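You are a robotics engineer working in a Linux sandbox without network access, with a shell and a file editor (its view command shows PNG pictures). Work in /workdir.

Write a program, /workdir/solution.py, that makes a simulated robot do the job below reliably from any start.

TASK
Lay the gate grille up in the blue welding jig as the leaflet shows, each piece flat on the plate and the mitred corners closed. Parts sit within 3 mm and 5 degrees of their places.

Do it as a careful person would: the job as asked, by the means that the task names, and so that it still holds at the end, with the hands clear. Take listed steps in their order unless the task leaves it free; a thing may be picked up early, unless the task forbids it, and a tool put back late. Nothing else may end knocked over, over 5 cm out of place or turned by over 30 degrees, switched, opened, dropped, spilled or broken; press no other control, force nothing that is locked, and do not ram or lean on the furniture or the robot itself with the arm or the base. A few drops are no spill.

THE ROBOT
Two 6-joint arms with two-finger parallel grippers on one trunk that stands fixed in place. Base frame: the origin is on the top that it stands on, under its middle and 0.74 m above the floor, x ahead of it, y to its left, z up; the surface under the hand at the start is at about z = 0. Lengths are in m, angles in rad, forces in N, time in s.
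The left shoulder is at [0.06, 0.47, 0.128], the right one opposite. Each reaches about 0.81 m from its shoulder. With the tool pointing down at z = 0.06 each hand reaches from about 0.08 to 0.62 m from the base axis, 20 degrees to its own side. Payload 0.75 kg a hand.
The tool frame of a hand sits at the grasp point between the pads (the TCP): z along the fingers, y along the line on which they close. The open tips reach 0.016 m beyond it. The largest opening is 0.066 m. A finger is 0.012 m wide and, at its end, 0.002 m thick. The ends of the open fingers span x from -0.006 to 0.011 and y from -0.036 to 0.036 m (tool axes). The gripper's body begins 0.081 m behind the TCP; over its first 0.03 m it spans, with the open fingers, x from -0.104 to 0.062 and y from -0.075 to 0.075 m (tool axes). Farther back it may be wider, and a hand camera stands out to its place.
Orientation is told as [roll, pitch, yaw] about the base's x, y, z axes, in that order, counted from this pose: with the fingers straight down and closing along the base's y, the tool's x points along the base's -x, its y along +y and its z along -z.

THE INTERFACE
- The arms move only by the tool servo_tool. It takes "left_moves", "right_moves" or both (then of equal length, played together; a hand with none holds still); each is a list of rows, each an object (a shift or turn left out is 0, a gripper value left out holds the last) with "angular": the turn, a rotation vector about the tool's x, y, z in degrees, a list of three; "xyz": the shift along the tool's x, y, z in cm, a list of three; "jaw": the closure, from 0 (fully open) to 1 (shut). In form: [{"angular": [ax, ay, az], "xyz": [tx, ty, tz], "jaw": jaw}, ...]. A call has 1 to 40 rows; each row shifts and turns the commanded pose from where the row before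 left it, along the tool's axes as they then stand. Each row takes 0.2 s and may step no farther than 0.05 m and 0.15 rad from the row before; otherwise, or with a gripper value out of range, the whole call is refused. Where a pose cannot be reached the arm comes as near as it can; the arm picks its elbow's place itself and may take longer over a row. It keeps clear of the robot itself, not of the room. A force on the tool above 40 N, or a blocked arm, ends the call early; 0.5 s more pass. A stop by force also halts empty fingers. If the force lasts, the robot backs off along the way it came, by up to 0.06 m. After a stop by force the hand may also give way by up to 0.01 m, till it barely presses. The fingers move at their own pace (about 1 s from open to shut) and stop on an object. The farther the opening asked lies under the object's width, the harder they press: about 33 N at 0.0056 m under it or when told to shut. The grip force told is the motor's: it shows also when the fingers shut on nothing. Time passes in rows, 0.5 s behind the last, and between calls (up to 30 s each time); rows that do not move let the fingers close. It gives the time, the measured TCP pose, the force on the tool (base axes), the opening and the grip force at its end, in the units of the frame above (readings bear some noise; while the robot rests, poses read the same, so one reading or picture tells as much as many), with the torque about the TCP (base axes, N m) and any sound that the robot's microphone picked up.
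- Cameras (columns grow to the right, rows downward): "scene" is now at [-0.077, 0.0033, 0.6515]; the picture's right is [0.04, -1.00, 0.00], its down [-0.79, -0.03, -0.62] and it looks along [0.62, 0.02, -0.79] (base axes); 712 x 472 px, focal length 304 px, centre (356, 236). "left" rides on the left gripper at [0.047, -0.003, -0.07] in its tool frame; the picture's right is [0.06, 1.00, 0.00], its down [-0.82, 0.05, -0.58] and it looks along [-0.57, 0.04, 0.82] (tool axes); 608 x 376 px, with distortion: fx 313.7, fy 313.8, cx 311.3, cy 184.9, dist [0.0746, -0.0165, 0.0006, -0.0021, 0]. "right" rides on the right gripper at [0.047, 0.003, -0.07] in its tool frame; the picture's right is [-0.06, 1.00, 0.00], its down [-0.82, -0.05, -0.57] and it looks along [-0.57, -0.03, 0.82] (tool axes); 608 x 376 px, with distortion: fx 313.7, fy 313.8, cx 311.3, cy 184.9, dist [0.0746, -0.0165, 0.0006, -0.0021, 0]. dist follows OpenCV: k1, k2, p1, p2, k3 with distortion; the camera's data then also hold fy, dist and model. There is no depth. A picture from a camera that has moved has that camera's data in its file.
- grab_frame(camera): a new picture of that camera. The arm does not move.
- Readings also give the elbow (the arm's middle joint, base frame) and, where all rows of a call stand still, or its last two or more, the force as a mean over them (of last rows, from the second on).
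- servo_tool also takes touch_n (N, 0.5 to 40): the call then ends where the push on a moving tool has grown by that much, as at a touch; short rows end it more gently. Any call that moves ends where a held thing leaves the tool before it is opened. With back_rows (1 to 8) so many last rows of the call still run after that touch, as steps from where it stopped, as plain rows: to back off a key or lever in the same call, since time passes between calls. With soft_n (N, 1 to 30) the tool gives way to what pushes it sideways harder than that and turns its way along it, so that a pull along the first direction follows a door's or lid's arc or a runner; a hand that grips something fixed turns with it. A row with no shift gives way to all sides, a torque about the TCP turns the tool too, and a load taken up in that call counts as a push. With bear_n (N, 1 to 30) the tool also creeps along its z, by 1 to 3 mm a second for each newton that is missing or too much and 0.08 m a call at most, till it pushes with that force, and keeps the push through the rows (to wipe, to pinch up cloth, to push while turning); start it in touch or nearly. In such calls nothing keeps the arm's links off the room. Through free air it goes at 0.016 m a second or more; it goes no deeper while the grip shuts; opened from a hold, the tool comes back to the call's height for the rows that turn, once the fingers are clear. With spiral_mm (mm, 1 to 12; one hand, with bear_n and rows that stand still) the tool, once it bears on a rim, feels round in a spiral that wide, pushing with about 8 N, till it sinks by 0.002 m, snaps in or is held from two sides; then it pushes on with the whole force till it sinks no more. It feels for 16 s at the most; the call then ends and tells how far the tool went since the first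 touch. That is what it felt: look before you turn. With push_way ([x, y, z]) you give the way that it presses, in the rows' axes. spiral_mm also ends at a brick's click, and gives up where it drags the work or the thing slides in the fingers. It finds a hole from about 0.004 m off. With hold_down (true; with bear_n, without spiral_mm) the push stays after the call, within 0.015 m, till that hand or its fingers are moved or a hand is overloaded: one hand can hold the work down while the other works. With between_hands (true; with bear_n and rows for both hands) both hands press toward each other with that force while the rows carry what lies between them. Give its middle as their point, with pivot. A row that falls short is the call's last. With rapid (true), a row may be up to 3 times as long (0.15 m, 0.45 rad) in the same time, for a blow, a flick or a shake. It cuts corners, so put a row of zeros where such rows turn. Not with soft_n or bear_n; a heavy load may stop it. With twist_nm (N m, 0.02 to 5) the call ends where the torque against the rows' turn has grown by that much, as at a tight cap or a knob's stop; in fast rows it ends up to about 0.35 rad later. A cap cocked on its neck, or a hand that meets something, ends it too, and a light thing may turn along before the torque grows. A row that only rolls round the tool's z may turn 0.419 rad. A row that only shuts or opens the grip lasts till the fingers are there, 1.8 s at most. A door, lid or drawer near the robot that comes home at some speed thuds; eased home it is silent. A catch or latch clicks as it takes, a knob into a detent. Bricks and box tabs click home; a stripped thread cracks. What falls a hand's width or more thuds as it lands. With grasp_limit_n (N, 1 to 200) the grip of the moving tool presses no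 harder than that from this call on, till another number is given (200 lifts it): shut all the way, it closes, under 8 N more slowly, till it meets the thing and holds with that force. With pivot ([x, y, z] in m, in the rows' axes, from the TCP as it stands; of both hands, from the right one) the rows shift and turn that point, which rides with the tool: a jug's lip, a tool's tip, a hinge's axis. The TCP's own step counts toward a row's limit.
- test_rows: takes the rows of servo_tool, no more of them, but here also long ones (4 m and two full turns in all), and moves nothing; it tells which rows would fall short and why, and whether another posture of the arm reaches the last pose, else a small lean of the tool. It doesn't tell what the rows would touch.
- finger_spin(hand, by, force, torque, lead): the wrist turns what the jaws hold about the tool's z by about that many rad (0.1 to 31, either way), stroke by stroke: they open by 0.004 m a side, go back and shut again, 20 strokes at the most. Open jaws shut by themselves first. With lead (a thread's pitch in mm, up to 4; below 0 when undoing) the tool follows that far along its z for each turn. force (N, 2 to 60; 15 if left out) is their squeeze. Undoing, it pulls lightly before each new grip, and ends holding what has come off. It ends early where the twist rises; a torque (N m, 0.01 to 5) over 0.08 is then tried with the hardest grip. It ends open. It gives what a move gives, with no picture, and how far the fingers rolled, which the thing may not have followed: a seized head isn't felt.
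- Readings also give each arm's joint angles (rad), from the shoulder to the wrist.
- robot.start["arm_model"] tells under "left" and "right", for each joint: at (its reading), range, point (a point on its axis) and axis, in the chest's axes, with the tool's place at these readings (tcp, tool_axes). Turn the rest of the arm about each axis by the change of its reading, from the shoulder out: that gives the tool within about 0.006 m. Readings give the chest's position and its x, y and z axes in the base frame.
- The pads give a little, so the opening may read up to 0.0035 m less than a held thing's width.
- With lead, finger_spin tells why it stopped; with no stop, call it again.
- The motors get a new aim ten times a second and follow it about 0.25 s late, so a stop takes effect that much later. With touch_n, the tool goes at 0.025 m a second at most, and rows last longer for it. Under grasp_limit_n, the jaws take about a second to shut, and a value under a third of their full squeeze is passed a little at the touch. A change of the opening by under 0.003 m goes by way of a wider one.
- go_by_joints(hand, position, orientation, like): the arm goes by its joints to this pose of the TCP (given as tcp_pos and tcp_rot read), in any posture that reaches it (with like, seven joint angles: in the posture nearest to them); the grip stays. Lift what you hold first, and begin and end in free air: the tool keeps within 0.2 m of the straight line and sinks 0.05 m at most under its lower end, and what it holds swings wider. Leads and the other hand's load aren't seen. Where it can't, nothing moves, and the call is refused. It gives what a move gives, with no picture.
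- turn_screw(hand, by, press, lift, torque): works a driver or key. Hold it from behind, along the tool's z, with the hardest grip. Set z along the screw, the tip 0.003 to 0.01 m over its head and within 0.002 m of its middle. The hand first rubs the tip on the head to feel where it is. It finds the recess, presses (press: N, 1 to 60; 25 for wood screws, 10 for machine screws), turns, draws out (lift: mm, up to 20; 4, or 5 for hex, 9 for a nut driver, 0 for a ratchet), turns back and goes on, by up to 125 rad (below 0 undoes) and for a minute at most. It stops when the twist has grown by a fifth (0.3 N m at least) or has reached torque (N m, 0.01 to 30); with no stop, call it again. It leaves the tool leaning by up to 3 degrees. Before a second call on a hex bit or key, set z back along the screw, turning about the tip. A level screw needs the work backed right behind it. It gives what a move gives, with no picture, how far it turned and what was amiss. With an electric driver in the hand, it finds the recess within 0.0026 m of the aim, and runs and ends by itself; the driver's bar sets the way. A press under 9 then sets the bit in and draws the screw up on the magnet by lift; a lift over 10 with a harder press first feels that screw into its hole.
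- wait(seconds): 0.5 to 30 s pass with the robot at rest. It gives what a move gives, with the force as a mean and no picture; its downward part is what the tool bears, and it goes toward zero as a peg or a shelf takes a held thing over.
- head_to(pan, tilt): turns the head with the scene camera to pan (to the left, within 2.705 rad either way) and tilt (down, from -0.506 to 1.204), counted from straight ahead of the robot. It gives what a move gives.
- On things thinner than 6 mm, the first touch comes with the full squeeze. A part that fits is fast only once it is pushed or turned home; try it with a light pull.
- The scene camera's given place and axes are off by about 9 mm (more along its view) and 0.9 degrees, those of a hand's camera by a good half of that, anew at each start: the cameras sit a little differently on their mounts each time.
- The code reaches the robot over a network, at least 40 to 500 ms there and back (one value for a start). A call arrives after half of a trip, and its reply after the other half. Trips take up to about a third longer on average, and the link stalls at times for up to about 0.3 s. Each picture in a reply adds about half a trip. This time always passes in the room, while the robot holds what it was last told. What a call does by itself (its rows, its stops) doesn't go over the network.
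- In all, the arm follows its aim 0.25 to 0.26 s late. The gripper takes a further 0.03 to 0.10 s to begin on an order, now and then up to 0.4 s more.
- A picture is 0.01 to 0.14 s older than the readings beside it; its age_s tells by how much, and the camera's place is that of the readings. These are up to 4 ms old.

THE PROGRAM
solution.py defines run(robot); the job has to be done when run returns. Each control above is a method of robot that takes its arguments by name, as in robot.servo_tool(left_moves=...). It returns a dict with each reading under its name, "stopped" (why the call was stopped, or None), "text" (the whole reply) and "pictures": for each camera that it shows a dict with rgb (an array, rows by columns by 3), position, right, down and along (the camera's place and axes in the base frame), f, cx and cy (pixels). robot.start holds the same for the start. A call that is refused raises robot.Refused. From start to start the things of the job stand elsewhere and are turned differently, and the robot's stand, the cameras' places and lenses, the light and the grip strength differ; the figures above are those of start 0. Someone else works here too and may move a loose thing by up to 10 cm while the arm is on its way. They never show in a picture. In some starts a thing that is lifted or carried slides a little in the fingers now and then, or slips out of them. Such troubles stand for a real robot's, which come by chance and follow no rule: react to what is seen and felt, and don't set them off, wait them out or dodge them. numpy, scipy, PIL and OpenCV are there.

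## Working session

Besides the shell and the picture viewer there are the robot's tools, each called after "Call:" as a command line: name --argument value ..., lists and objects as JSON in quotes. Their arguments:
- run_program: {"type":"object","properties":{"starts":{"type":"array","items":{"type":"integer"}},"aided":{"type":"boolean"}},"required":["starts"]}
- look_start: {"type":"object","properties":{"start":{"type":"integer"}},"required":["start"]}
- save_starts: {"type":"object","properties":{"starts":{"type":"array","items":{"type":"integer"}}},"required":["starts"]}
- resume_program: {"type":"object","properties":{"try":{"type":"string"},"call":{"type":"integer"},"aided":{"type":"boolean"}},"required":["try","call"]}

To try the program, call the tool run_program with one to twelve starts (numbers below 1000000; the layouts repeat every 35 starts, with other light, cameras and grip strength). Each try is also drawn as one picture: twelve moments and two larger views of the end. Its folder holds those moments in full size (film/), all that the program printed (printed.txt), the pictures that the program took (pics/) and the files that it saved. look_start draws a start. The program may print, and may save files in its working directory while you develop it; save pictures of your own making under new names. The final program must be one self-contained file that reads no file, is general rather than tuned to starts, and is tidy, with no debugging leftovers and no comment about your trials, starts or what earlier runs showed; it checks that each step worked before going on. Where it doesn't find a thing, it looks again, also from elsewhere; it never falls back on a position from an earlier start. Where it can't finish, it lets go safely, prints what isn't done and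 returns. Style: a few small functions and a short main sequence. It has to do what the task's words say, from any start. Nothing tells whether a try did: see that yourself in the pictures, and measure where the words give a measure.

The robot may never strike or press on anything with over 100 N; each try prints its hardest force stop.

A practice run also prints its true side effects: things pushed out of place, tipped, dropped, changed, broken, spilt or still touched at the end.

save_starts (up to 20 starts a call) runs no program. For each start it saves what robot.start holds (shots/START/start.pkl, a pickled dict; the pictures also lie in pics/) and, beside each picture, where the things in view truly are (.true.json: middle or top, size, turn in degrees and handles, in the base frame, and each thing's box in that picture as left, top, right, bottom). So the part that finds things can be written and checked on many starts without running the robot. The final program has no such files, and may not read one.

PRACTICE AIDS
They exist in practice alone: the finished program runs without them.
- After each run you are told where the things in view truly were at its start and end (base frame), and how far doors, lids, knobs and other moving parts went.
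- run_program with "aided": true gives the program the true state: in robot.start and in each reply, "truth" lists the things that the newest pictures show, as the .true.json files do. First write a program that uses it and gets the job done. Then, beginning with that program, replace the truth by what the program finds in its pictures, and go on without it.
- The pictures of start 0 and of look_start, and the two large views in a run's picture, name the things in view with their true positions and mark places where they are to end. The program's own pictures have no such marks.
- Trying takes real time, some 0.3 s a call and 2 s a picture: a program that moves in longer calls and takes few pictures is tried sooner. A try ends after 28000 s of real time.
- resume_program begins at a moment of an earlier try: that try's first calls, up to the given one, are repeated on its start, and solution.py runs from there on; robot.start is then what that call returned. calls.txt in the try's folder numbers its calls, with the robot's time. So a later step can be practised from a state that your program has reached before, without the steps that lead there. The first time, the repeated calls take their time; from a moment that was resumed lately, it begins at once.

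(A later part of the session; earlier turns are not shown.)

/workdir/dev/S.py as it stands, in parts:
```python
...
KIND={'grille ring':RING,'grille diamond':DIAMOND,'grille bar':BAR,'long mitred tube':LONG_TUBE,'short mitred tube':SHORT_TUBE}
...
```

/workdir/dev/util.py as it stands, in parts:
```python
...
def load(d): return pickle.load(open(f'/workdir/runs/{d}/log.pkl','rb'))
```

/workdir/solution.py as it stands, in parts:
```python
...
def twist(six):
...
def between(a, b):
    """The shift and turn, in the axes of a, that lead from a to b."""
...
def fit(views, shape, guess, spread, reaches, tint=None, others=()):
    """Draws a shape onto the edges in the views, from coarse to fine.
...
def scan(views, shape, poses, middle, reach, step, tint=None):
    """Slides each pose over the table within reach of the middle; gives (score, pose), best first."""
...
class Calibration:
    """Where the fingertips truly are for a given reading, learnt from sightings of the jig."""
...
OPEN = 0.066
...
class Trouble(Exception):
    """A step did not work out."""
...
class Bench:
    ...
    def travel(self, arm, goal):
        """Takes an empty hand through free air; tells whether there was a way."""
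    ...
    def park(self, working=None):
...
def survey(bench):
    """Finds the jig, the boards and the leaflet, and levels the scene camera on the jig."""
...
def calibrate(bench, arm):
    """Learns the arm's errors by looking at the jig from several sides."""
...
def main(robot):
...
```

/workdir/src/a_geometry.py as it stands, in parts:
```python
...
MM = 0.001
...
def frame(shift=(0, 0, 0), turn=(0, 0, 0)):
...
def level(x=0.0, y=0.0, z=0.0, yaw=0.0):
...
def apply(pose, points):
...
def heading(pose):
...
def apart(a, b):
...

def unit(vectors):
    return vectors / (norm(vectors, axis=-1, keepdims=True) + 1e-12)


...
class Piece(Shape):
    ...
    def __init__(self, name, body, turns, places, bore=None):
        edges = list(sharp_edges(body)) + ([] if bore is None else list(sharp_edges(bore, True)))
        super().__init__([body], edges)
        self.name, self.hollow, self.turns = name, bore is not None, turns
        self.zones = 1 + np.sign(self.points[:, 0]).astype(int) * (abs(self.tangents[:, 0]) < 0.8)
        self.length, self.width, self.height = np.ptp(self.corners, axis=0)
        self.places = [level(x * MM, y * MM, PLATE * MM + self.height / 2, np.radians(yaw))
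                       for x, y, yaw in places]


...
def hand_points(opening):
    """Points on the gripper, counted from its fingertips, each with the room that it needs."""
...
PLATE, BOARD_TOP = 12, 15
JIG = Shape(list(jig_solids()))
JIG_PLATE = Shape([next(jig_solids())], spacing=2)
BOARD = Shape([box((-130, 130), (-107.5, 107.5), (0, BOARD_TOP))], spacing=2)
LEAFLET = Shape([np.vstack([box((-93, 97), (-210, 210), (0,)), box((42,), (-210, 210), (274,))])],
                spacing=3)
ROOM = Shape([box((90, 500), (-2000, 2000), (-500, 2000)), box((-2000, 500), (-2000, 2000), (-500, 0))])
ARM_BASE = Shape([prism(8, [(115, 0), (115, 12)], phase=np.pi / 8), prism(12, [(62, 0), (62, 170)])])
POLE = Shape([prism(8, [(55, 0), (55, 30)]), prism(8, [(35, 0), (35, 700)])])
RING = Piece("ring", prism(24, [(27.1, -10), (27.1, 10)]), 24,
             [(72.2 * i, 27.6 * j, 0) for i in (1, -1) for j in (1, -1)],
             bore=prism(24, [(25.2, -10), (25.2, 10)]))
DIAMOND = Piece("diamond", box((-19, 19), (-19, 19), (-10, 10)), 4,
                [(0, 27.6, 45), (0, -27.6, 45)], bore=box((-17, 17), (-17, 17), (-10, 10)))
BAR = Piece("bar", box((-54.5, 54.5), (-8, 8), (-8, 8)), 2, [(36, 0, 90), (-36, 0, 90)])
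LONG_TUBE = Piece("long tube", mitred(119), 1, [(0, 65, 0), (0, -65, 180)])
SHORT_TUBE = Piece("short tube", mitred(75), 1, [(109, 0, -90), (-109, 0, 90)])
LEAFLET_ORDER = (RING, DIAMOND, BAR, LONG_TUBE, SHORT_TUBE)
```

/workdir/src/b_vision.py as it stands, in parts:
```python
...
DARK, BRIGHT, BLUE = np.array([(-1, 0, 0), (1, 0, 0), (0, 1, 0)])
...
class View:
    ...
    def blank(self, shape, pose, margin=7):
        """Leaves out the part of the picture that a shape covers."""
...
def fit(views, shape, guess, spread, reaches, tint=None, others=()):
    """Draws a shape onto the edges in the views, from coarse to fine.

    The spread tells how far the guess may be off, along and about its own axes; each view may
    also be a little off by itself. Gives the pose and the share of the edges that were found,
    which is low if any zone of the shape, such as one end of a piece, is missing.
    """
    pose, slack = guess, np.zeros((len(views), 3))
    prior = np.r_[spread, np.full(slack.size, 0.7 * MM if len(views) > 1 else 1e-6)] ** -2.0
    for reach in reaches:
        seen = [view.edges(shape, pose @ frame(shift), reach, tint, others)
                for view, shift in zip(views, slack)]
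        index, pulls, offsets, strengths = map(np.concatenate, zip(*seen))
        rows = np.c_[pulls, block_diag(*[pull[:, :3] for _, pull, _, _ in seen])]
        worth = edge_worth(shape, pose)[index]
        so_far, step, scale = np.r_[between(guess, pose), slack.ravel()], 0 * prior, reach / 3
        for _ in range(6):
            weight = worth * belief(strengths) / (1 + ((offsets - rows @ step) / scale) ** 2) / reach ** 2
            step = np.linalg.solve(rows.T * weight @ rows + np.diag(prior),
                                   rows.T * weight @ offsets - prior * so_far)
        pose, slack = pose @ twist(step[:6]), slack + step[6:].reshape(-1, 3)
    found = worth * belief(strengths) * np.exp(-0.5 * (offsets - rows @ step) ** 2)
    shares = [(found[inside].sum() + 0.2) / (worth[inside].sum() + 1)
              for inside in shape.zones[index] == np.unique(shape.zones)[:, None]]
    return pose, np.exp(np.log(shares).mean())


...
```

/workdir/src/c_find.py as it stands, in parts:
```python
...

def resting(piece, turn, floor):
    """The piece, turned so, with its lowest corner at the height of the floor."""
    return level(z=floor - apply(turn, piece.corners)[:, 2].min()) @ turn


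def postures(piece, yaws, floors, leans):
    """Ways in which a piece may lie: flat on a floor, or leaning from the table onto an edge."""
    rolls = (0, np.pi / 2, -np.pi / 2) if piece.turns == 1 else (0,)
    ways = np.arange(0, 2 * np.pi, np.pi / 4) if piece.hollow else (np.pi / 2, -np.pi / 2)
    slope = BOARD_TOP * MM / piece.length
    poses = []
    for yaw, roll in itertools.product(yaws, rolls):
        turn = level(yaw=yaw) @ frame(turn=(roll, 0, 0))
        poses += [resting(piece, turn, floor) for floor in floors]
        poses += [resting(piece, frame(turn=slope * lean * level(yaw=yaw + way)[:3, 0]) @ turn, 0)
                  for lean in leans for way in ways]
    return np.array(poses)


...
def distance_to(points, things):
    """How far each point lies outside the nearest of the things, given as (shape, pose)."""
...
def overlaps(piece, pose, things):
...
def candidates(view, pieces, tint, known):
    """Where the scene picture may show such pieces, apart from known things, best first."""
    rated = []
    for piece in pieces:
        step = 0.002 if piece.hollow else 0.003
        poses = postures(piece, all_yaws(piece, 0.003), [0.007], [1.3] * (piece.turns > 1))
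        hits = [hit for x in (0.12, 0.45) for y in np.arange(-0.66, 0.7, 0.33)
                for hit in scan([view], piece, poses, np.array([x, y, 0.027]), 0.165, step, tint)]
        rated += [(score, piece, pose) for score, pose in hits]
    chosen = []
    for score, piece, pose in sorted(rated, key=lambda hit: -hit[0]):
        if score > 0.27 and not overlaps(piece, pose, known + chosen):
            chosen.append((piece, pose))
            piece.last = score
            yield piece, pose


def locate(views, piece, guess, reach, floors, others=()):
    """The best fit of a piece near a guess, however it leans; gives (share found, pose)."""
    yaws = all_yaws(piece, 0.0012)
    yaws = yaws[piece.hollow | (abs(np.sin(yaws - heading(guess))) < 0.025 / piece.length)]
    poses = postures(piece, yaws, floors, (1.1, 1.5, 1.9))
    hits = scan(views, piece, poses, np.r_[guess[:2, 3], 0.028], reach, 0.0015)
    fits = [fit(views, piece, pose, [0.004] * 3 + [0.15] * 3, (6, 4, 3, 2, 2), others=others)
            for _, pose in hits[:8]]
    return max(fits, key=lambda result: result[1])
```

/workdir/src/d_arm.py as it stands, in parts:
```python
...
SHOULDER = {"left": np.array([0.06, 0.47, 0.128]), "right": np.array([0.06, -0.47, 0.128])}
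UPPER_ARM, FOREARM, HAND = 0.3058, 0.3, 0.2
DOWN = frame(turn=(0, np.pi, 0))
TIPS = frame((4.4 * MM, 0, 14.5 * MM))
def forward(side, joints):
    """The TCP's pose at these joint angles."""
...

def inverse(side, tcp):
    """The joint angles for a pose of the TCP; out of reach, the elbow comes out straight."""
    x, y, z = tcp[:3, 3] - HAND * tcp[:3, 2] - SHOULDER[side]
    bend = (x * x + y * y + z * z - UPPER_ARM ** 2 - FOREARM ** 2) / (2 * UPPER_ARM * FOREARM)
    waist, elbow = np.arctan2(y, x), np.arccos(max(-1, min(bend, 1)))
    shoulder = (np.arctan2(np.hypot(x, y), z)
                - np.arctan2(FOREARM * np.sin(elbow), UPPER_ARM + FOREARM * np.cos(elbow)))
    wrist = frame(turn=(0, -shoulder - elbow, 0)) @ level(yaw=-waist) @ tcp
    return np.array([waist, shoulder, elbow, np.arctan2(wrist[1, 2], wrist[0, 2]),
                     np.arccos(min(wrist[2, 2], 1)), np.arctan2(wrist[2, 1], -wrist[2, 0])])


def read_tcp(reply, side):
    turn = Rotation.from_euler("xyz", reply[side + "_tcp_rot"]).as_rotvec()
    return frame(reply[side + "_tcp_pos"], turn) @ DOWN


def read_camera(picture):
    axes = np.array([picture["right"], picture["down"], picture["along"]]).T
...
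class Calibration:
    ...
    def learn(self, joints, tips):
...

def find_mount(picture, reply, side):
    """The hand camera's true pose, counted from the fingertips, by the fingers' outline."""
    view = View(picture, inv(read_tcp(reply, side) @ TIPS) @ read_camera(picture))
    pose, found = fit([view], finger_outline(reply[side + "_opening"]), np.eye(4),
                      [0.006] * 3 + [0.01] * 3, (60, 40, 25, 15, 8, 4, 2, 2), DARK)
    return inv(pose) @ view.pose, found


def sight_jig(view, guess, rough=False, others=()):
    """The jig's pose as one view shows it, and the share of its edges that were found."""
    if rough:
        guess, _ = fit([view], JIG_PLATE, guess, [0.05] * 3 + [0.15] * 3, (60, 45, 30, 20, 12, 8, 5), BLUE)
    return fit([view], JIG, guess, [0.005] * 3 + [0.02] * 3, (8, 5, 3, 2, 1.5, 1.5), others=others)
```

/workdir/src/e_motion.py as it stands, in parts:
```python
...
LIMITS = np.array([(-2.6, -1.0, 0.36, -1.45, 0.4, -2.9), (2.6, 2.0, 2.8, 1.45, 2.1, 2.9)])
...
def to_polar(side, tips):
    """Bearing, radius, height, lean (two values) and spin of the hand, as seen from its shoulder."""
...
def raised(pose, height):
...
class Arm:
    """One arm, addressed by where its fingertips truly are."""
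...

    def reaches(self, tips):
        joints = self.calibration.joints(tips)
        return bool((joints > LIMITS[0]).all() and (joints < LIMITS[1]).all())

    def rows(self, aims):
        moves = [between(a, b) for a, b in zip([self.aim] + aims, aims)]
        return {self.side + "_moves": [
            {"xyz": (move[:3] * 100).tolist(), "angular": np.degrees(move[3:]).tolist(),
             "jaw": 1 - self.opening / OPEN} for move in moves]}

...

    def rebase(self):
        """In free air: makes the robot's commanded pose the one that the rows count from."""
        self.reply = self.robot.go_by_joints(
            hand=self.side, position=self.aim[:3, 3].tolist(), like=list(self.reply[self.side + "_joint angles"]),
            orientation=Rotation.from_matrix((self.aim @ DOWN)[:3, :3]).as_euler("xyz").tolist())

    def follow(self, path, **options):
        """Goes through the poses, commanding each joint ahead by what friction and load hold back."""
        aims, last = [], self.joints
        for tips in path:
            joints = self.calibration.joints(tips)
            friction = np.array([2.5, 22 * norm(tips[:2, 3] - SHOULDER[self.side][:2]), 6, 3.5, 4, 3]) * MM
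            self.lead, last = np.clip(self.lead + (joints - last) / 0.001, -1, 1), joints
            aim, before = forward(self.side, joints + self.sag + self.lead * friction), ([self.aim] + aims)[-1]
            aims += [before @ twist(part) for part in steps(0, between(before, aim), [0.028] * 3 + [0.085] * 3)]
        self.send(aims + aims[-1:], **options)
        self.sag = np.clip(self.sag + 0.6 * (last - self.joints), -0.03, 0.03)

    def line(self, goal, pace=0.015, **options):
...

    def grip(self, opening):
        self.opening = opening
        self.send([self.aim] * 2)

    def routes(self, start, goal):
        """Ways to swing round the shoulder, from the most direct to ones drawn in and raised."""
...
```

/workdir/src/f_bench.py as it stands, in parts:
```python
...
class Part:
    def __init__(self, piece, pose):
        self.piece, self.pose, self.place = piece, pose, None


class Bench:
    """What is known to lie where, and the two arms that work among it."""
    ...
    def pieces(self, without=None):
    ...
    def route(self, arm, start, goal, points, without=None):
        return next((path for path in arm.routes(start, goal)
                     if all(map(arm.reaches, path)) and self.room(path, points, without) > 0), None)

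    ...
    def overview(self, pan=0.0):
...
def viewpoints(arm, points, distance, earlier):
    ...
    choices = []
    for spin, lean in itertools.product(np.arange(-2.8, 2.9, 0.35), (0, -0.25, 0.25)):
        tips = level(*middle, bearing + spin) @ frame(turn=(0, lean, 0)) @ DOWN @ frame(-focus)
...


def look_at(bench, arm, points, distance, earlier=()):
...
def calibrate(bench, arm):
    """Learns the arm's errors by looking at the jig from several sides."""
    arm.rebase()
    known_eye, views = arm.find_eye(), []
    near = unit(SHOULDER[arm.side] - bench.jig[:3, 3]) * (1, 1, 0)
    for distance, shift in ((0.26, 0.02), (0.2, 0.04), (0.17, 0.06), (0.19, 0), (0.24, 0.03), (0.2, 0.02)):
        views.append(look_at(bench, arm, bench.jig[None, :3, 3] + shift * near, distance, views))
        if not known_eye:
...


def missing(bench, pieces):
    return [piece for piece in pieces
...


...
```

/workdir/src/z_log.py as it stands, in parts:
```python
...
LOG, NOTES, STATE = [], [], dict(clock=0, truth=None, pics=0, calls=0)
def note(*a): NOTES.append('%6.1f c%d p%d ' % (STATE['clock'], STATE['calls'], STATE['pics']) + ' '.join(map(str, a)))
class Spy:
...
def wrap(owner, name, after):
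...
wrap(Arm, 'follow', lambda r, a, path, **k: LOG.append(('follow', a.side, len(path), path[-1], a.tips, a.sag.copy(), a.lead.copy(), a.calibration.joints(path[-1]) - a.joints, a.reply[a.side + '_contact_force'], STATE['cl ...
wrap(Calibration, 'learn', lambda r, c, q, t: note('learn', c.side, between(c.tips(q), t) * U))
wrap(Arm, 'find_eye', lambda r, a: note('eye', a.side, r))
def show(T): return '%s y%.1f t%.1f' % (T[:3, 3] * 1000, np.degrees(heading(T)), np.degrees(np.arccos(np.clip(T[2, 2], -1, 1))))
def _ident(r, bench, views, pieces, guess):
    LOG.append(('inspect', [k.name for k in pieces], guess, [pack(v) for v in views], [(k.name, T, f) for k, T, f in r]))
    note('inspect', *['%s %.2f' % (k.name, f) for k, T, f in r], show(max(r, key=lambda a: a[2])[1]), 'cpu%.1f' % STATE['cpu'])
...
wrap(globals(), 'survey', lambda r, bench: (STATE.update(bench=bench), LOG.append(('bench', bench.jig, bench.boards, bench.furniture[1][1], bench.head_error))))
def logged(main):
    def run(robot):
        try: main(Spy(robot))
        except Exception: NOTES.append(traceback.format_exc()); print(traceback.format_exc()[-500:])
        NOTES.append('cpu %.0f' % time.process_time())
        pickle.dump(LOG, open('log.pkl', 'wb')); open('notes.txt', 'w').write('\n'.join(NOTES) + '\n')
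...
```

```bash
cd /workdir/src; python3 - <<'E'
s=open('d_arm.py').read()
a=s.index("def inverse(");b=s.index("def read_tcp(")
s=s[:a]+'''def inverse(side, tcp):
    """The joint angles for one or many poses of the TCP; out of reach, the elbow is straight."""
    tool_x, tool_y, tool_z, position = np.moveaxis(tcp[..., :3, :], -1, 0)
    x, y, z = np.moveaxis(position - HAND * tool_z - SHOULDER[side], -1, 0)
    bend = (x * x + y * y + z * z - UPPER_ARM ** 2 - FOREARM ** 2) / (2 * UPPER_ARM * FOREARM)
    waist, elbow = np.arctan2(y, x), np.arccos(np.clip(bend, -1, 1))
    shoulder = (np.arctan2(np.hypot(x, y), z)
                - np.arctan2(FOREARM * np.sin(elbow), UPPER_ARM + FOREARM * np.cos(elbow)))
    hinge = np.stack([-np.sin(waist), np.cos(waist), 0 * waist], -1)
    along, under = (np.stack([np.cos(waist) * np.sin(slope), np.sin(waist) * np.sin(slope), np.cos(slope)], -1)
                    for slope in (shoulder + elbow, shoulder + elbow + np.pi / 2))
    return np.stack([waist, shoulder, elbow,
                     np.arctan2(dot(hinge, tool_z), dot(under, tool_z)),
                     np.arccos(np.clip(dot(along, tool_z), -1, 1)),
                     np.arctan2(dot(along, tool_y), -dot(along, tool_x))], -1)


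'''+s[b:]
a=s.index("def find_mount(");b=s.index("def sight_jig(")
sj=s[b:];s=s[:a].rstrip()+'\n'
open('d_arm.py','w').write(s)
s=open('c_find.py').read().replace("def resting(",sj+"\n\ndef resting(")
s=s.replace("@ turn, 0)\n","@ turn, floors[0])\n").replace("[0.007], [1.3] * (piece.turns > 1)","[0.005], [1.3] * (piece.turns > 1)").replace("leaning from the table onto an edge","leaning from the first onto an edge").replace("gives (share found, pose)","gives (pose, share found)")
open('c_find.py','w').write(s)
s=open('a_geometry.py').read().replace("def unit(","def dot(a, b):\n    return (a * b).sum(-1)\n\n\ndef unit(")
s=s.replace("        self.places = [","        self.symmetries = np.array([level(yaw=2 * np.pi * i / turns) for i in range(turns)])\n        self.places = [")
open('a_geometry.py','w').write(s)
s=open('b_vision.py').read()
s=s.replace('''    shares = [(found[inside].sum() + 0.2) / (worth[inside].sum() + 1)
              for inside in shape.zones[index] == np.unique(shape.zones)[:, None]]
    return pose, np.exp(np.log(shares).mean())''','''    shown, found = (np.bincount(shape.zones[index], amount, 1) for amount in (worth, found))
    shares = (found + 0.1) / (shown + 0.5)
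    return pose, np.exp(np.average(np.log(shares), weights=np.clip(shown, 0.01, 3)))''')
open('b_vision.py','w').write(s)

s=open('e_motion.py').read()
a=s.index("    def rebase(");b=s.index("    def follow(");s=s[:a]+s[b:]
a=s.index("    def reaches(");b=s.index("    def rows(")
s=s[:a]+'''    def strain(self, tips):
        """How awkward one or many poses are for the arm: infinite where it cannot reach."""
        joints = self.calibration.joints(np.asarray(tips))
        spare = np.minimum(joints - LIMITS[0], LIMITS[1] - joints)
        cost = (np.maximum(1 - spare / 0.25, 0) ** 2).sum(-1) + 0.08 * abs(joints[..., 5])
        return np.where(spare.min(-1) > 0, cost, np.inf)

    def reaches(self, tips):
        return bool(np.isfinite(self.strain(tips)).all())

'''+s[b:]
s=s.replace("            aim, before = forward(self.side, joints + self.sag + self.lead * friction), ([self.aim] + aims)[-1]",
"            weight = np.array([0, -0.016 * np.sin(joints[1]), 0, 0, 0, 0])\n            aim, before = forward(self.side, joints + weight + self.sag + self.lead * friction), ([self.aim] + aims)[-1]")
s=s.replace("-0.03, 0.03)","-0.04, 0.04)")
s=s.replace('''    def grip(''','''    def settle(self, goal, points, aside, above, tries=6):
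        """Moves there, and again until the points that ride with the hand are near enough.

        Gives how far they still are to the side of their goal and above it.
        """
        for _ in range(tries):
            self.line(goal, 0.008)
            miss = apply(self.tips, points) - apply(goal, points)
            off, high = norm(miss[:, :2], axis=1).max(), miss[:, 2].mean()
            if off < aside and abs(high) < above:
                break
        return off, high

    def grip(''')
open('e_motion.py','w').write(s)

s=open('f_bench.py').read()
s=s.replace("all(map(arm.reaches, path))","arm.reaches(path)").replace("    arm.rebase()\n","")
s=s.replace("(0, -0.25, 0.25))","(0, -0.25, 0.25, -0.5))")
s=s.replace("    near = unit(SHOULDER[arm.side] - bench.jig[:3, 3]) * (1, 1, 0)\n","    way = (SHOULDER[arm.side] - bench.jig[:3, 3]) * (1, 1, 0)\n    middle = bench.jig[:3, 3] + unit(way) * max(norm(way) - 0.69, 0)\n").replace("bench.jig[None, :3, 3] + shift * near","middle[None] + shift * unit(way)")
s=s.replace("        self.piece, self.pose, self.place = piece, pose, None","        self.piece, self.pose, self.place, self.tries = piece, pose, None, 0")
s=s[:s.index("def missing(")]+'''def missing(bench, pieces=LEAFLET_ORDER):
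    return [piece for piece in pieces
            if sum(part.piece is piece for part in bench.parts) < len(piece.places)]


def over(shape, pose, points, margin=0.0):
    """Which points lie above a flat thing, or within the margin of it."""
    return (abs(apply(inv(pose), points)[..., :2]) < shape.corners.max(0)[:2] + margin).all(-1)


def anchor(bench, arm, view):
    """Ties a view of the jig to the jig, and lets the arm learn from it."""
    pose, found = sight_jig(view, bench.jig, others=bench.pieces())
    if found > 0.4:
        view.pose = bench.jig @ inv(pose) @ view.pose
        arm.calibration.learn(arm.joints, view.pose @ inv(arm.eye.pose))


def two_views(bench, piece, guess, arm=None):
    arm = arm or min(bench.arms, key=lambda arm: apart(frame(SHOULDER[arm.side]), guess))
    views = []
    for _ in range(2):
        views.append(look_at(bench, arm, apply(guess, piece.points), 0.14 + 0.45 * piece.length, views))
        if over(JIG, bench.jig, guess[:3, 3]):
            anchor(bench, arm, views[-1])
    return views


def identify(bench, views, pieces, guess, reach):
    """Notes each of these pieces that the views show near the guess; gives the new parts."""
    floors = (PLATE, 0, 18, 24, 32) if over(JIG, bench.jig, guess[:3, 3], 0.02) else (0, BOARD_TOP)
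    fits = [(piece, *locate(views, piece, guess, reach, np.array(floors) * MM, bench.pieces()))
            for piece in pieces]
    count = len(bench.parts)
    for piece, pose, found in sorted(fits, key=lambda result: -result[2]):
        if found > 0.5 and not overlaps(piece, pose, bench.pieces()):
            bench.parts.append(Part(piece, pose))
    bench.fits = fits
    return bench.parts[count:]


def take_stock(bench):
    """Finds the pieces whose whereabouts are not known."""
    solid, tried = (LONG_TUBE, SHORT_TUBE, BAR), []
    for pan in (0, 0.3, -0.3):
        if not missing(bench):
            return
        view = bench.overview(pan)
        for group, tint in (((DIAMOND,), None), ((RING,), None), (solid, None), (solid, BLUE)):
            for shape, pose in [bench.furniture[1], (JIG_PLATE, bench.jig)] + bench.furniture[3:] + bench.pieces():
                view.blank(shape, pose, 2)
            misses = 0
            for piece, guess in candidates(view, missing(bench, group), tint, bench.furniture + bench.pieces()):
                if misses == 2 or not missing(bench, group):
                    break
                if not overlaps(piece, guess, bench.pieces() + [t for t in tried if t[0] is piece]):
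                    if not identify(bench, two_views(bench, piece, guess), missing(bench, group), guess,
                                    0.02 if piece.hollow else 0.05):
                        misses += 1
                        tried.append((piece, guess))
'''
open('f_bench.py','w').write(s)
s=open('c_find.py').read()
s=s.replace("            for _, pose in hits[:8]]\n    return max(fits, key=lambda result: result[1])","            for pose in itertools.islice((pose for _, pose in hits if not overlaps(piece, pose, others)), 8)]\n    return max(fits, key=lambda result: result[1], default=(guess, 0))")
open('c_find.py','w').write(s)
E
cat > g_plan.py <<'E'


# ---------------------------------------------------------------- choosing a move

RELAY = 3.0
TIP_OVER = np.radians(35)


def uprights(pose):
    """The quarter turn about a piece's length after which its z points up the most."""
    return max((frame(turn=(i * np.pi / 2, 0, 0)) for i in range(4)), key=lambda roll: (pose @ roll)[2, 2])


def grasps(part):
    """Ways to hold a part across from above, as poses of the fingertips on it, with their costs."""
    piece, options = part.piece, []
    shifts = [s * MM for s in (0, 17, -17, 33, -33, 48, -48, 65, -65) if abs(s * MM) < piece.length / 2 - 0.018]
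    for yaw, shift, pitch, (depth, cost) in itertools.product(
            (0, np.pi)[:1 + (piece.turns == 1)], shifts, (0, 0.2, -0.2, 0.4, -0.4, 0.6, -0.6),
            ((0.65 * piece.height, 0), (0.0085, 0.6), (0.0055, 2.5))):
        options.append((uprights(part.pose) @ frame((shift, 0, piece.height / 2 - depth), (0, pitch, 0))
                        @ level(yaw=yaw) @ DOWN, cost + 8 * pitch ** 2 + 800 * shift ** 2))
    return map(np.array, zip(*options))


def free_spots(bench, part):
    """Poses in which the part would lie flat and clear of everything, on the table or a board."""
    piece = part.piece
    spine = np.linspace(-1, 1, 9)[:, None] * ((piece.length - piece.width) / 2, 0, 0)
    yaws = np.arange(12) * np.pi / 6 if not piece.hollow else (0,) if piece is RING else np.arange(3) * np.pi / 6
    spots = np.array([level(x, y, piece.height / 2, heading(bench.jig) + yaw) for x in np.arange(0.1, 0.46, 0.02)
                      for y in np.arange(-0.4, 0.5, 0.03) for yaw in yaws if yaw < 2 * np.pi / piece.turns])
    points = spine @ spots[:, :3, :3].transpose(0, 2, 1) + spots[:, None, :3, 3]
    girth = piece.width * (0.7 if piece.hollow else 0.5) + 0.01
    free = ~over(JIG, bench.jig, points, girth).any(1)
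    for board in bench.boards:
        upon = over(BOARD, board, points[:, 1:-1], -girth).all(1)
        free &= upon | ~over(BOARD, board, points, girth).any(1)
        spots[upon, 2, 3] += BOARD_TOP * MM
        points[upon, :, 2] += BOARD_TOP * MM
    gaps = distance_to(points.reshape(-1, 3), bench.furniture[1:] + bench.pieces(part))
    return spots[free & (gaps.reshape(len(spots), -1).min(1) > min(girth, 0.039))]


def lifted(piece, pose):
    """The pose raised so far that the piece clears whatever lies about."""
    return raised(pose, max(0.052 - apply(pose, piece.corners)[:, 2].min(), 0.02))


def finger_room(bench, part, pose, grasp):
    """The play to leave between each open finger and the part, and the least room that results."""
    path = [frame(rise * (pose @ uprights(pose))[:3, 2]) @ pose @ grasp for rise in (0, 0.007, 0.03)]
    best = (0, -1)
    for play in (0.0058, 0.004, 0.0025):
        if play > best[1]:
            room = min(play, bench.room(path, hand_points(part.piece.width + 2 * play), part) + MM)
            best = max(best, (play, room), key=lambda option: option[1])
    return best


def hold_cost(bench, arm, part, pose, grasp):
    """What it costs beyond the arm's strain to hold the part at this pose: infinite if it cannot."""
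    tips, above = pose @ grasp, lifted(part.piece, pose) @ grasp
    room = finger_room(bench, part, pose, grasp)[1]
    if room < 0 or not arm.reaches([tips, above]):
        return np.inf
    if to_polar(arm.side, tips)[1] < 0.2 or norm(tips[:2, 3]) < 0.22:
        inward = frame(0.004 * unit((SHOULDER[arm.side] - tips[:3, 3]) * (1, 1, 0)))
        if not arm.accepts(list(arm.routes(arm.tips, above))[-2] + [tips, inward @ tips]):
            return np.inf
    return (max(4 - room / MM, 0) / 2) ** 2


def plan(bench, part, goals):
    """The first step of the cheapest way to one of the goals, straight or by way of a free spot.

    Gives the cost, the arm, the part's pose and its next pose, and the grasp that suits both.
    """
    piece, (holds, hold_costs) = part.piece, grasps(part)
    spots = free_spots(bench, part) @ inv(uprights(part.pose))
    poses = np.concatenate([[part.pose], goals, spots])[:, None] @ piece.symmetries
    costs = np.array([arm.strain(level(z=0.045) @ poses[:, None] @ holds[::3, None]).repeat(3, 1)
                      for arm in bench.arms], np.float32)
    least, checked, ends = costs.min(3), set(), slice(1, 1 + len(goals))
    detours = norm(poses[:, 0, :2, 3] - part.pose[:2, 3], axis=1)
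    for _ in range(400):
        start, finish = least[:, 0] + hold_costs, least[:, ends].min(1) + hold_costs
        onward = (least + finish[:, None]).min((0, 2)) + RELAY
        onward[ends], onward[0] = 0, np.inf
        totals = (least + start[:, None]).min((0, 2)) + onward + detours
        to = totals.argmin()
        if totals[to] == np.inf:
            break
        side, hold = np.unravel_index((least[:, to] + start).argmin(), start.shape)
        used = [(side, 0, hold), (side, to, hold)]
        if to > len(goals):
            other, later = np.unravel_index((least[:, to] + finish).argmin(), start.shape)
            used += [(other, 1 + least[other, ends, later].argmin(), later), (other, to, later)]
        used = [(*key, costs[key].argmin()) for key in used]
        if checked.issuperset(used):
            return totals[to], bench.arms[side], poses[0, used[0][3]], poses[to, used[1][3]], holds[hold]
        for key in set(used) - checked:
            costs[key] += hold_cost(bench, bench.arms[key[0]], part, poses[key[1], key[3]], holds[key[2]])
            least[key[:3]] = costs[key[:3]].min()
            checked.add(key)
    return None


def goals_for(bench, part):
    """The free places of its kind; for a part on its side, poses from which it falls flat."""
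    roll = uprights(part.pose)
    if abs(roll[2, 2]) < 0.5:
        return np.array([level(*spot[:2, 3]) @ resting(part.piece, level(yaw=heading(spot)) @ frame(
            turn=(way * (np.pi / 2 - TIP_OVER), 0, 0)) @ inv(roll), spot[2, 3] - part.piece.height / 2 + MM)
                         for spot in free_spots(bench, part)[::3] for way in (1, -1)])
    taken = [other.place for other in bench.parts if other.piece is part.piece]
    return np.array([bench.jig @ place for i, place in enumerate(part.piece.places) if i not in taken])
'''
E
sed -i '$ d' g_plan.py
cd ../dev; cat > p1.py <<'E'
from S import *
import json
class Fake:
    def __init__(s,st): s.start=st
def accepts(arm,path):
    T=path[-1]@inv(TIPS);sp=abs(to_polar(arm.side,T)[5]);r=norm((T[:3,3]-.048*T[:3,2]-SHOULDER[arm.side])[:2]);return r>np.interp(sp,[0,.8,2.3,3],[.135,.17,.17,.148])
Arm.accepts=accepts
def lie(k,t,B):
    T=level(*t['centre'],np.radians(t['yaw']));ti=np.radians(min(t['tilt'],180-t['tilt']))
    if ti>1:
        if k is not BAR: T=T@frame(turn=(np.pi/2,0,0))
        ti=abs(ti-np.pi/2)
    if t['centre'][2]>k.height/2+.002 and t['foot_top_z'][0]<.004:
        if not k.hollow: ti=np.arcsin((t['centre'][2]-k.height/2)/(k.length/2))
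        O=[frame(T[:3,3])@frame(turn=ti*level(yaw=a+heading(T))[:3,0])@frame(-T[:3,3])@T for a in (np.arange(0,6.28,.2) if k.hollow else (1.57,-1.57))]
        T=max(O,key=lambda T:distance_to(apply(T,k.points),[(BOARD,b) for b in B]).min())
    return T
def mk(n):
    st=pickle.load(open('../shots/%d/start.pkl'%n,'rb'));tr={}
    for f in glob.glob('../shots/%d/pics/*.true.json'%n):
        for t in json.load(open(f))['things']: tr[t['name'],tuple(t['centre'])]=t
    tr=list(tr.values())
    if not tr: return
    b=Bench(Fake(st));g=lambda t:level(*t['centre'][:2],0,np.radians(t['yaw']))
    b.jig=[g(t) for t in tr if 'jig' in t['name']][0];b.boards=[g(t) for t in tr if 'board' in t['name']];LF=[level(*t['centre'][:2]) for t in tr if 'leaf' in t['name']][0]
    b.furniture=[(ROOM,level(LF[0,3])),(LEAFLET,LF),(POLE,level())]+[(ARM_BASE,level(*p[:2])) for p in SHOULDER.values()]
    b.parts=[Part(KIND[t['name']],lie(KIND[t['name']],t,b.boards)) for t in tr if t['name'] in KIND];return b
if __name__=='__main__':
  for n in map(int,sys.argv[1:]):
    b=mk(n)
    if not b: continue
    out=[];t0=time.time()
    for k in LEAFLET_ORDER:
        for p in [p for p in b.parts if p.piece is k]:
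            o=k.name[0]+':'
            for _ in range(4):
                G=goals_for(b,p);r=plan(b,p,G)
                if not r: o+='FAIL';break
                c,arm,a,z,g=r;pts=np.vstack([hand_points(k.width),np.c_[apply(inv(g),k.points),np.full(len(k.points),.008)]])
                o+='%s%.0f'%(arm.side[0].upper(),c)+('' if b.route(arm,lifted(k,a)@g,lifted(k,z)@g,pts,p) else 'NOROUTE')
                p.pose=z
                if .5<abs(z[2,2])<.9: p.pose=level(*z[:2,3],z[2,3]-.005,heading(z));o+='~';continue
                d=[apart(z,b.jig@q) for q in k.places]
                if min(d)<1e-4: p.place=int(np.argmin(d));break
            out.append(o)
    print(n,'%.0fs'%(time.time()-t0),*out,flush=True)
E
python3 -c "
import json,glob;d=json.load(open(glob.glob('../shots/10/pics/*scene*.true.json')[0]));print(d.keys())"; export OMP_NUM_THREADS=1; timeout 500 python3 p1.py 0 15 24 > o0 & timeout 500 python3 p1.py 9 28 1 >o1; wait; cat o0 o1
```

```text
dict_keys(['time_s', 'things'])
0 12s r:R0 r:R0 r:R1 r:R2 d:R1 d:R1 b:R3 b:R4 l:L1 l:L2 s:L2 s:L5R2
15 26s r:L0 r:L0 r:R3L0 r:L0 d:R3L0 d:R3L0 b:R6L3 b:R6L3 l:L6 l:L2 s:L2 s:L2
24 19s r:L0 r:R0 r:L2 r:R2 d:R1 d:R1 b:R3 b:R6L2 l:FAIL l:L2 s:L2 s:L4
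9 10s r:R0 r:R0 r:R0 r:R1 d:R0 d:R1 b:R3 b:R3 l:L1 l:L2 s:L2 s:L2~L2
28 23s r:R0 r:R1 r:R3L0 r:L2 d:R2 d:R2 b:R5 b:R6L3 l:L2 l:L2 s:FAIL s:L6
1 36s r:R0 r:R1 r:L0 r:R3L0 d:L1 d:R3 b:R6L2 b:R6L2 l:FAIL l:L2 s:L3 s:L7L2
```

```bash
cd /workdir/src; cat > h_work.py <<'E'


# ---------------------------------------------------------------- picking up and setting down

FINGERTIPS = np.array([(-0.03, 0, 0), (0.03, 0, 0)])


def misplacement(piece, pose, goal):
    """How far the piece lies to the side of a goal and off its height, at its worst corners."""
    nearest = min(goal @ piece.symmetries, key=lambda twin: norm(twin[:3, 0] - pose[:3, 0]))
    miss = apply(pose, piece.corners) - apply(nearest, piece.corners)
    return apart(pose, goal) if piece is RING else norm(miss[:, :2], axis=1).max(), abs(miss[:, 2]).max()


def squared_up(part, tips, grasp):
    """The part's pose in the hand once the fingers have centred it and turned it to their faces."""
    slide = between(inv(grasp), inv(tips) @ part.pose)
    across = abs(grasp[:3, 1])
    return inv(grasp) @ twist(slide * np.r_[1 - across, across])


def refit_boards(bench, views):
    for i, board in enumerate(bench.boards):
        pose, found = fit(views, BOARD, board, [0.002, 0.002, 0.001, 1e-3, 1e-3, 0.004], (6, 4, 2), others=bench.pieces())
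        if found > 0.3:
            bench.boards[i] = level(*pose[:2, 3], 0, heading(pose))


def last_look(bench, arm, part, grasp):
    """From just above the part, makes sure that it is still there and measures it once more."""
    above = raised(part.pose @ grasp, 0.05)
    if not any(bench.travel(arm, above @ frame((back, 0, 0))) for back in (0.025, 0)):
        raise Trouble(f"no way to the {part.piece.name}")
    view = arm.view()
    spread = abs(part.pose[:3, :3].T) @ (0.003, 0.003, 0.0005)
    hits = scan([view], part.piece, [level(*-part.pose[:2, 3]) @ part.pose], part.pose[:3, 3] + (0, 0, 0.01), 0.004, 0.0008)
    guess = hits[0][1] if part.piece.hollow else part.pose
    pose, found = fit([view], part.piece, guess, np.r_[spread, [0.01] * 3], (3, 2) if part.piece.hollow else (8, 5, 3, 2),
                      others=bench.pieces(part))
    bench.last = (part.pose, pose, found)
    if found < 0.35:
        raise Trouble(f"the {part.piece.name} is not where it was")
    part.pose = pose


def take_hold(bench, arm, part, grasp):
    """Closes the fingers on the part; gives its pose in the hand."""
    play, _ = finger_room(bench, part, part.pose, grasp)
    goal, up = part.pose @ grasp, (part.pose @ uprights(part.pose))[:3, 2]
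    arm.opening = min(part.piece.width + 2 * play, OPEN)
    arm.line(frame(0.032 * up) @ goal)
    arm.settle(frame(0.019 * up) @ goal, FINGERTIPS, play / 3, 0.003)
    off, high = arm.settle(goal, FINGERTIPS, 0.0012, 0.0015, tries=4)
    if high > 0.004:
        raise Trouble(f"the fingers do not get down beside the {part.piece.name}")
    arm.grip(0)
    if not -0.005 < arm.gap - part.piece.width < 0.002:
        raise Trouble(f"the fingers did not close on the {part.piece.name}")
    return squared_up(part, arm.tips, grasp)


def check_hold(arm, part, held):
    """The part's pose in the hand as the hand's camera shows it."""
    if abs(arm.gap - part.piece.width) > 0.005:
        raise Trouble(f"the {part.piece.name} slipped out")
    arm.view()
    return held


def carry(bench, arm, part, held, goal):
    """Lifts the part and brings it above its goal."""
    piece = part.piece
    arm.line(lifted(piece, arm.tips @ held) @ inv(held), 0.008)
    held = check_hold(arm, part, held)
    load = np.c_[apply(held, piece.points), np.full(len(piece.points), 0.003)]
    path = bench.route(arm, lifted(piece, arm.tips @ held) @ inv(held), lifted(piece, goal) @ inv(held),
                       np.vstack([hand_points(piece.width), load]), part)
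    if not path:
        raise Trouble(f"no way to carry the {piece.name}")
    arm.follow(path)
    return check_hold(arm, part, held)


def lower(bench, arm, part, held, goal):
    """Brings the part down onto its goal; a tube comes into the jig from a little outside."""
    piece, in_jig = part.piece, over(JIG, bench.jig, goal[:3, 3])
    ends = apply(held, np.array([(-0.5, 0, 0), (0.5, 0, 0)]) * piece.length)
    stages = [(0, 0.012, 0.003)]
    if in_jig:
        stages = [(0.003, 0.026, 0.0015), (0.0015, 0.015, 0.0015), (0.0012, 0.004, 0.002)] if piece.turns == 1 else [(0, 0.026, 0.0008), (0, 0.01, 0.0012)]
    for outward, height, aside in stages:
        if height < (arm.tips @ held)[2, 3] - goal[2, 3]:
            arm.settle(raised(goal, height) @ frame((0, outward, 0)) @ inv(held), ends, aside, 0.003)
    off, high = arm.settle(raised(goal, 0.0005) @ inv(held), ends, 0.0007 if in_jig else 0.003, 0.0012)
    check_hold(arm, part, held)
    return high < 0.003


def let_go(arm, piece):
    """Opens the fingers a little, draws them up and off the piece, and opens them wide."""
    arm.grip(min(piece.width + 0.005, OPEN))
    arm.line(raised(arm.tips @ frame((0, 0, -0.015)), 0.005), 0.006)
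    arm.line(raised(arm.tips, 0.035))
    arm.opening = OPEN


def review(bench, part, arm=None):
    """Finds anew where a part lies, and whether that is one of its places."""
    bench.parts.remove(part)
    piece = part.piece
    for seen in identify(bench, two_views(bench, piece, part.pose, arm), [piece], part.pose, 0.02):
        seen.tries = part.tries
        errors = [misplacement(piece, seen.pose, bench.jig @ place) for place in piece.places]
        aside, height = min(errors)
        if aside < (0.002 if piece.hollow or part.tries > 2 else 0.001) and height < 0.0035:
            seen.place = errors.index((aside, height))
        return seen


def move(bench, part):
    """Brings a part one step nearer to a place in the jig."""
    goals = goals_for(bench, part)
    near = [twin for goal in goals for twin in goal @ part.piece.symmetries
            if norm(between(part.pose, twin) / ([0.006] * 3 + [0.15] * 3)) < 1]
    step = plan(bench, part, np.array(near[:1]) if near else goals)
    if not step:
        raise Trouble(f"no way to take the {part.piece.name}")
    _, arm, pose, goal, grasp = step
    if near:
        goal, part.tries = near[0] @ inv(part.pose) @ pose, part.tries + 1
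    part.pose = pose
    last_look(bench, arm, part, grasp)
    sag = arm.sag
    try:
        held = take_hold(bench, arm, part, grasp)
        check_hold(arm, part, held)
        if near:
            arm.line(raised(arm.tips, 0.003))
        else:
            held = carry(bench, arm, part, held, goal)
        lower(bench, arm, part, held, goal)
        part.pose = goal
    finally:
        arm.sag = sag
        let_go(arm, part.piece)
    review(bench, part, arm)


def lay_up(bench, piece):
    for _ in range(5 * len(piece.places)):
        take_stock(bench)
        loose = [part for part in bench.parts if part.piece is piece and part.place is None]
        if not loose:
            return
        try:
            move(bench, loose[-1])
        except Trouble as trouble:
            print(trouble)
            if loose[-1] in bench.parts:
                review(bench, loose[-1])


def run(robot):
    bench = Bench(robot)
    survey(bench)
    for arm in bench.arms:
        calibrate(bench, arm)
    for piece in LEAFLET_ORDER:
        lay_up(bench, piece)
    bench.park()
E
python3 - <<'E'
s=open('z_log.py').read()
s=s.replace("def _ident(r, bench, views, pieces, guess):\n","def _ident(r, bench, views, pieces, guess, reach):\n    r = bench.fits\n").replace("[(k.name, T, f) for k, T, f in r]))","[(k.name, T, f) for k, T, f in r], [(k.name, T) for k, T in bench.pieces()], reach))")
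s=s.replace("wrap(Calibration, 'learn', lambda r, c, q, t: note('learn', c.side, between(c.tips(q), t) * U))","""_learn = Calibration.learn
def _l(c, q, t): LOG.append(('learn', c.side, q, t, c.tips(q), STATE['pics'])); _learn(c, q, t)
Calibration.learn = _l""")
s=s.replace("def logged(","""def truly(part):
    b = STATE['bench']; tr = STATE['truth'] or []
    for t in tr:
        if 'jig' in t['name']: STATE['jig'] = t
    P = [t for t in tr if all(w in t['name'] for w in part.piece.name.split()) and 'board' not in t['name']]
    if not P or 'jig' not in STATE: return lambda T: ''
    j = STATE['jig']; W = b.jig @ inv(level(*j['centre'][:2], 0, heading(b.jig) + np.arctan(np.tan(np.radians(j['yaw']) - heading(b.jig)))))
    def f(T):
        t = min(P, key=lambda t: norm(apply(W, np.array(t['centre'])) - T[:3, 3]))
        return 'true-est %s tilt %s' % (T[:3, :3].T @ (apply(W, np.array(t['centre'])) - T[:3, 3]) * 1000, t['tilt'])
    return f
wrap(globals(), 'plan', lambda r, b, part, g: note('PLAN', part.piece.name, r and '%s %.1f %s -> %s grasp %s' % (r[1].side, r[0], show(r[2]), show(r[3]), (between(np.eye(4), r[4] @ DOWN) * U).round()), 'cpu%.1f' % STATE['cpu']))
_ll = last_look
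def last_look(b, arm, part, g):
    b.last = None
    try: _ll(b, arm, part, g)
    finally:
        if b.last: note('look', between(*b.last[:2]) * U, '%.2f' % b.last[2], truly(part)(part.pose)); LOG.append(('look', part.piece.name, STATE['pics'], b.last))
wrap(globals(), 'take_hold', lambda r, b, arm, part, g: note('hold gap %.1f' % (arm.gap * 1000), between(inv(g), r) * U))
def _ch(r, arm, part, held): note('check', between(held, r) * U, truly(part)(arm.tips @ r)); LOG.append(('check', part.piece.name, STATE['pics'], held, r, arm.tips))
wrap(globals(), 'check_hold', _ch)
_se = Arm.settle
def _settle(arm, goal, *a, **k):
    c = STATE['calls']; r = _se(arm, goal, *a, **k); note('  settle z%.0f n%d' % (goal[2, 3] * 1000, STATE['calls'] - c), np.array(r) * 1000, 'F', np.array(arm.reply[arm.side + '_contact_force']).round()); return r
Arm.settle = _settle
def _rv(r, b, part, arm=None):
    if r: note('review place', r.place, np.array(min(misplacement(r.piece, r.pose, b.jig @ p) for p in r.piece.places)) * 1000, 'jig', show(inv(b.jig) @ r.pose), truly(r)(r.pose))
wrap(globals(), 'review', _rv)
_ti = Trouble.__init__
Trouble.__init__ = lambda s, *a: (_ti(s, *a), note('TROUBLE', *a))[0]
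def logged(""")
s=s.replace("        try: main(Spy(robot))\n","        try:\n            main(Spy(robot))\n")
s+="run = logged(run)\n"
open('z_log.py','w').write(s)
E
cat > build.sh <<'E'
cd /workdir/src; if [ "$1" = final ]; then cat [a-y]_*.py > ../solution.py; else cat [a-y]_*.py z_log.py $1 > ../solution.py; fi; cd ..; python3 -B -c "import solution"
E
sh build.sh
```

```text
(no output)
```

Call:
run_program --starts '[35,114]' --aided true

```text
start 35: the program ran to its end; ended at 2210 s after 1125 calls; force stops 2, the hardest at 48 N; side effects: none; picture: runs/012_start35/film.png
truly, at the start (base frame, m): blue welding jig middle [0.335, 0.01, 0.012], turned -90.0 degrees; grille ring middle [0.198, -0.385, 0.01], turned 157.0 degrees; grille ring middle [0.265, -0.24, 0.025], turned -74.0 degrees; grille ring middle [0.378, -0.183, 0.025], turned -70.0 degrees; grille ring middle [0.492, -0.382, 0.01], turned -131.0 degrees; grille diamond middle [0.28, -0.461, 0.01], turned -8.0 degrees; grille diamond middle [0.355, -0.407, 0.025], turned 136.0 degrees; grille bar middle [0.163, -0.253, 0.008], turned 104.0 degrees; grille bar middle [0.401, -0.305, 0.023], turned 75.0 degrees; long mitred tube middle [0.163, 0.216, 0.01], turned 101.0 degrees; long mitred tube middle [0.302, 0.365, 0.025], turned 96.0 degrees; short mitred tube middle [0.495, 0.341, 0.01], turned 142.0 degrees; short mitred tube middle [0.37, 0.333, 0.025], turned -88.0 degrees; ring board middle [0.335, -0.285, 0.008], turned -90.0 degrees; leaflet middle [0.55, 0.01, 0.133], turned -90.0 degrees; tube board middle [0.327, 0.305, 0.008], turned -89.0 degrees
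truly, at the end (base frame, m): blue welding jig middle [0.335, 0.01, 0.012], turned -90.0 degrees; grille ring middle [0.363, 0.081, 0.022], turned -20.0 degrees; grille ring middle [0.317, -0.109, 0.025], turned -87.0 degrees; grille ring middle [0.363, -0.063, 0.022], turned -65.0 degrees; grille ring middle [0.308, 0.081, 0.022], turned -88.0 degrees; grille diamond middle [0.308, 0.01, 0.022], turned 45.0 degrees; grille diamond middle [0.362, 0.01, 0.022], turned 135.0 degrees; grille bar middle [0.299, -0.035, 0.035], turned 81.0 degrees; grille bar middle [0.401, -0.305, 0.023], turned 75.0 degrees; long mitred tube middle [0.271, 0.009, 0.022], turned -90.0 degrees; long mitred tube middle [0.401, 0.009, 0.022], turned 90.0 degrees; short mitred tube middle [0.337, 0.118, 0.022], turned -180.0 degrees; short mitred tube middle [0.37, 0.333, 0.025], turned -88.0 degrees
the ring is not where it was
the ring is not where it was
the right arm stopped: stopped in row 2 (right hand): the force on the tool passed its limit at 41 N (the readings are from after the stop); the commanded pose is now the measured one
the diamond is not where it was
the diamond is not where it was
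the bar is not where it was
the right arm stopped: out of reach
no way to take the bar
no way to take the bar
no way to take the bar
no way to take the bar
no way to take the bar
no way to take the bar
no way to take the bar
no way to take the bar
the right arm stopped: stopped in row 3 (right hand): the force on the tool passed its limit at 48 N (the readings are from after the stop); the commanded pose is now the measured one
the fingers do not get down beside the short tube
the fingers do not get down beside the short tube
the fingers do not get down beside the short tube
no way to take the short tube
the fingers do not get down beside the short tube
no way to take the short tube
no way to take the short tube

start 114: the program ran to its end; ended at 1369 s after 855 calls; force stops 0; side effects: none; picture: runs/012_start114/film.png
truly, at the start (base frame, m): blue welding jig middle [0.273, 0.001, 0.012], turned -5.0 degrees; grille ring middle [0.174, -0.222, 0.01], turned -165.0 degrees; grille ring middle [0.283, -0.47, 0.01], turned 44.0 degrees; grille ring middle [0.259, -0.252, 0.025], turned -110.0 degrees; grille ring middle [0.338, -0.371, 0.025], turned -112.0 degrees; grille diamond middle [0.202, -0.341, 0.01], turned 11.0 degrees; grille diamond middle [0.414, -0.438, 0.018], turned -127.0 degrees; grille bar middle [0.51, -0.399, 0.008], turned 6.0 degrees; grille bar middle [0.423, -0.322, 0.023], turned -93.0 degrees; long mitred tube middle [0.162, 0.274, 0.01], turned -67.0 degrees; long mitred tube middle [0.308, 0.305, 0.025], turned -90.0 degrees; short mitred tube middle [0.362, 0.305, 0.025], turned -90.0 degrees; short mitred tube middle [0.459, 0.306, 0.01], turned -86.0 degrees; ring board middle [0.335, -0.285, 0.008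], turned -90.0 degrees; leaflet middle [0.55, 0.01, 0.133], turned -90.0 degrees; tube board middle [0.335, 0.305, 0.008], turned -90.0 degrees
truly, at the end (base frame, m): blue welding jig middle [0.273, 0.001, 0.012], turned -5.0 degrees; grille ring middle [0.204, 0.034, 0.022], turned -159.0 degrees; grille ring middle [0.346, 0.021, 0.022], turned -10.0 degrees; grille ring middle [0.199, -0.019, 0.022], turned -87.0 degrees; grille ring middle [0.343, -0.032, 0.022], turned -72.0 degrees; grille diamond middle [0.271, -0.026, 0.022], turned 40.0 degrees; grille diamond middle [0.275, 0.028, 0.022], turned -51.0 degrees; grille bar middle [0.309, -0.002, 0.02], turned 85.0 degrees; grille bar middle [0.238, 0.005, 0.02], turned -95.0 degrees; long mitred tube middle [0.278, 0.067, 0.022], turned 175.0 degrees; long mitred tube middle [0.267, -0.064, 0.022], turned -5.0 degrees; short mitred tube middle [0.366, 0.306, 0.025], turned -87.0 degrees; short mitred tube middle [0.305, 0.255, 0.025], turned 115.0 degrees
the long tube is not where it was
no way to take the short tube
no way to take the short tube
no way to take the short tube
no way to take the short tube
no way to take the short tube
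no way to take the short tube
no way to take the short tube
no way to take the short tube
no way to take the short tube
```

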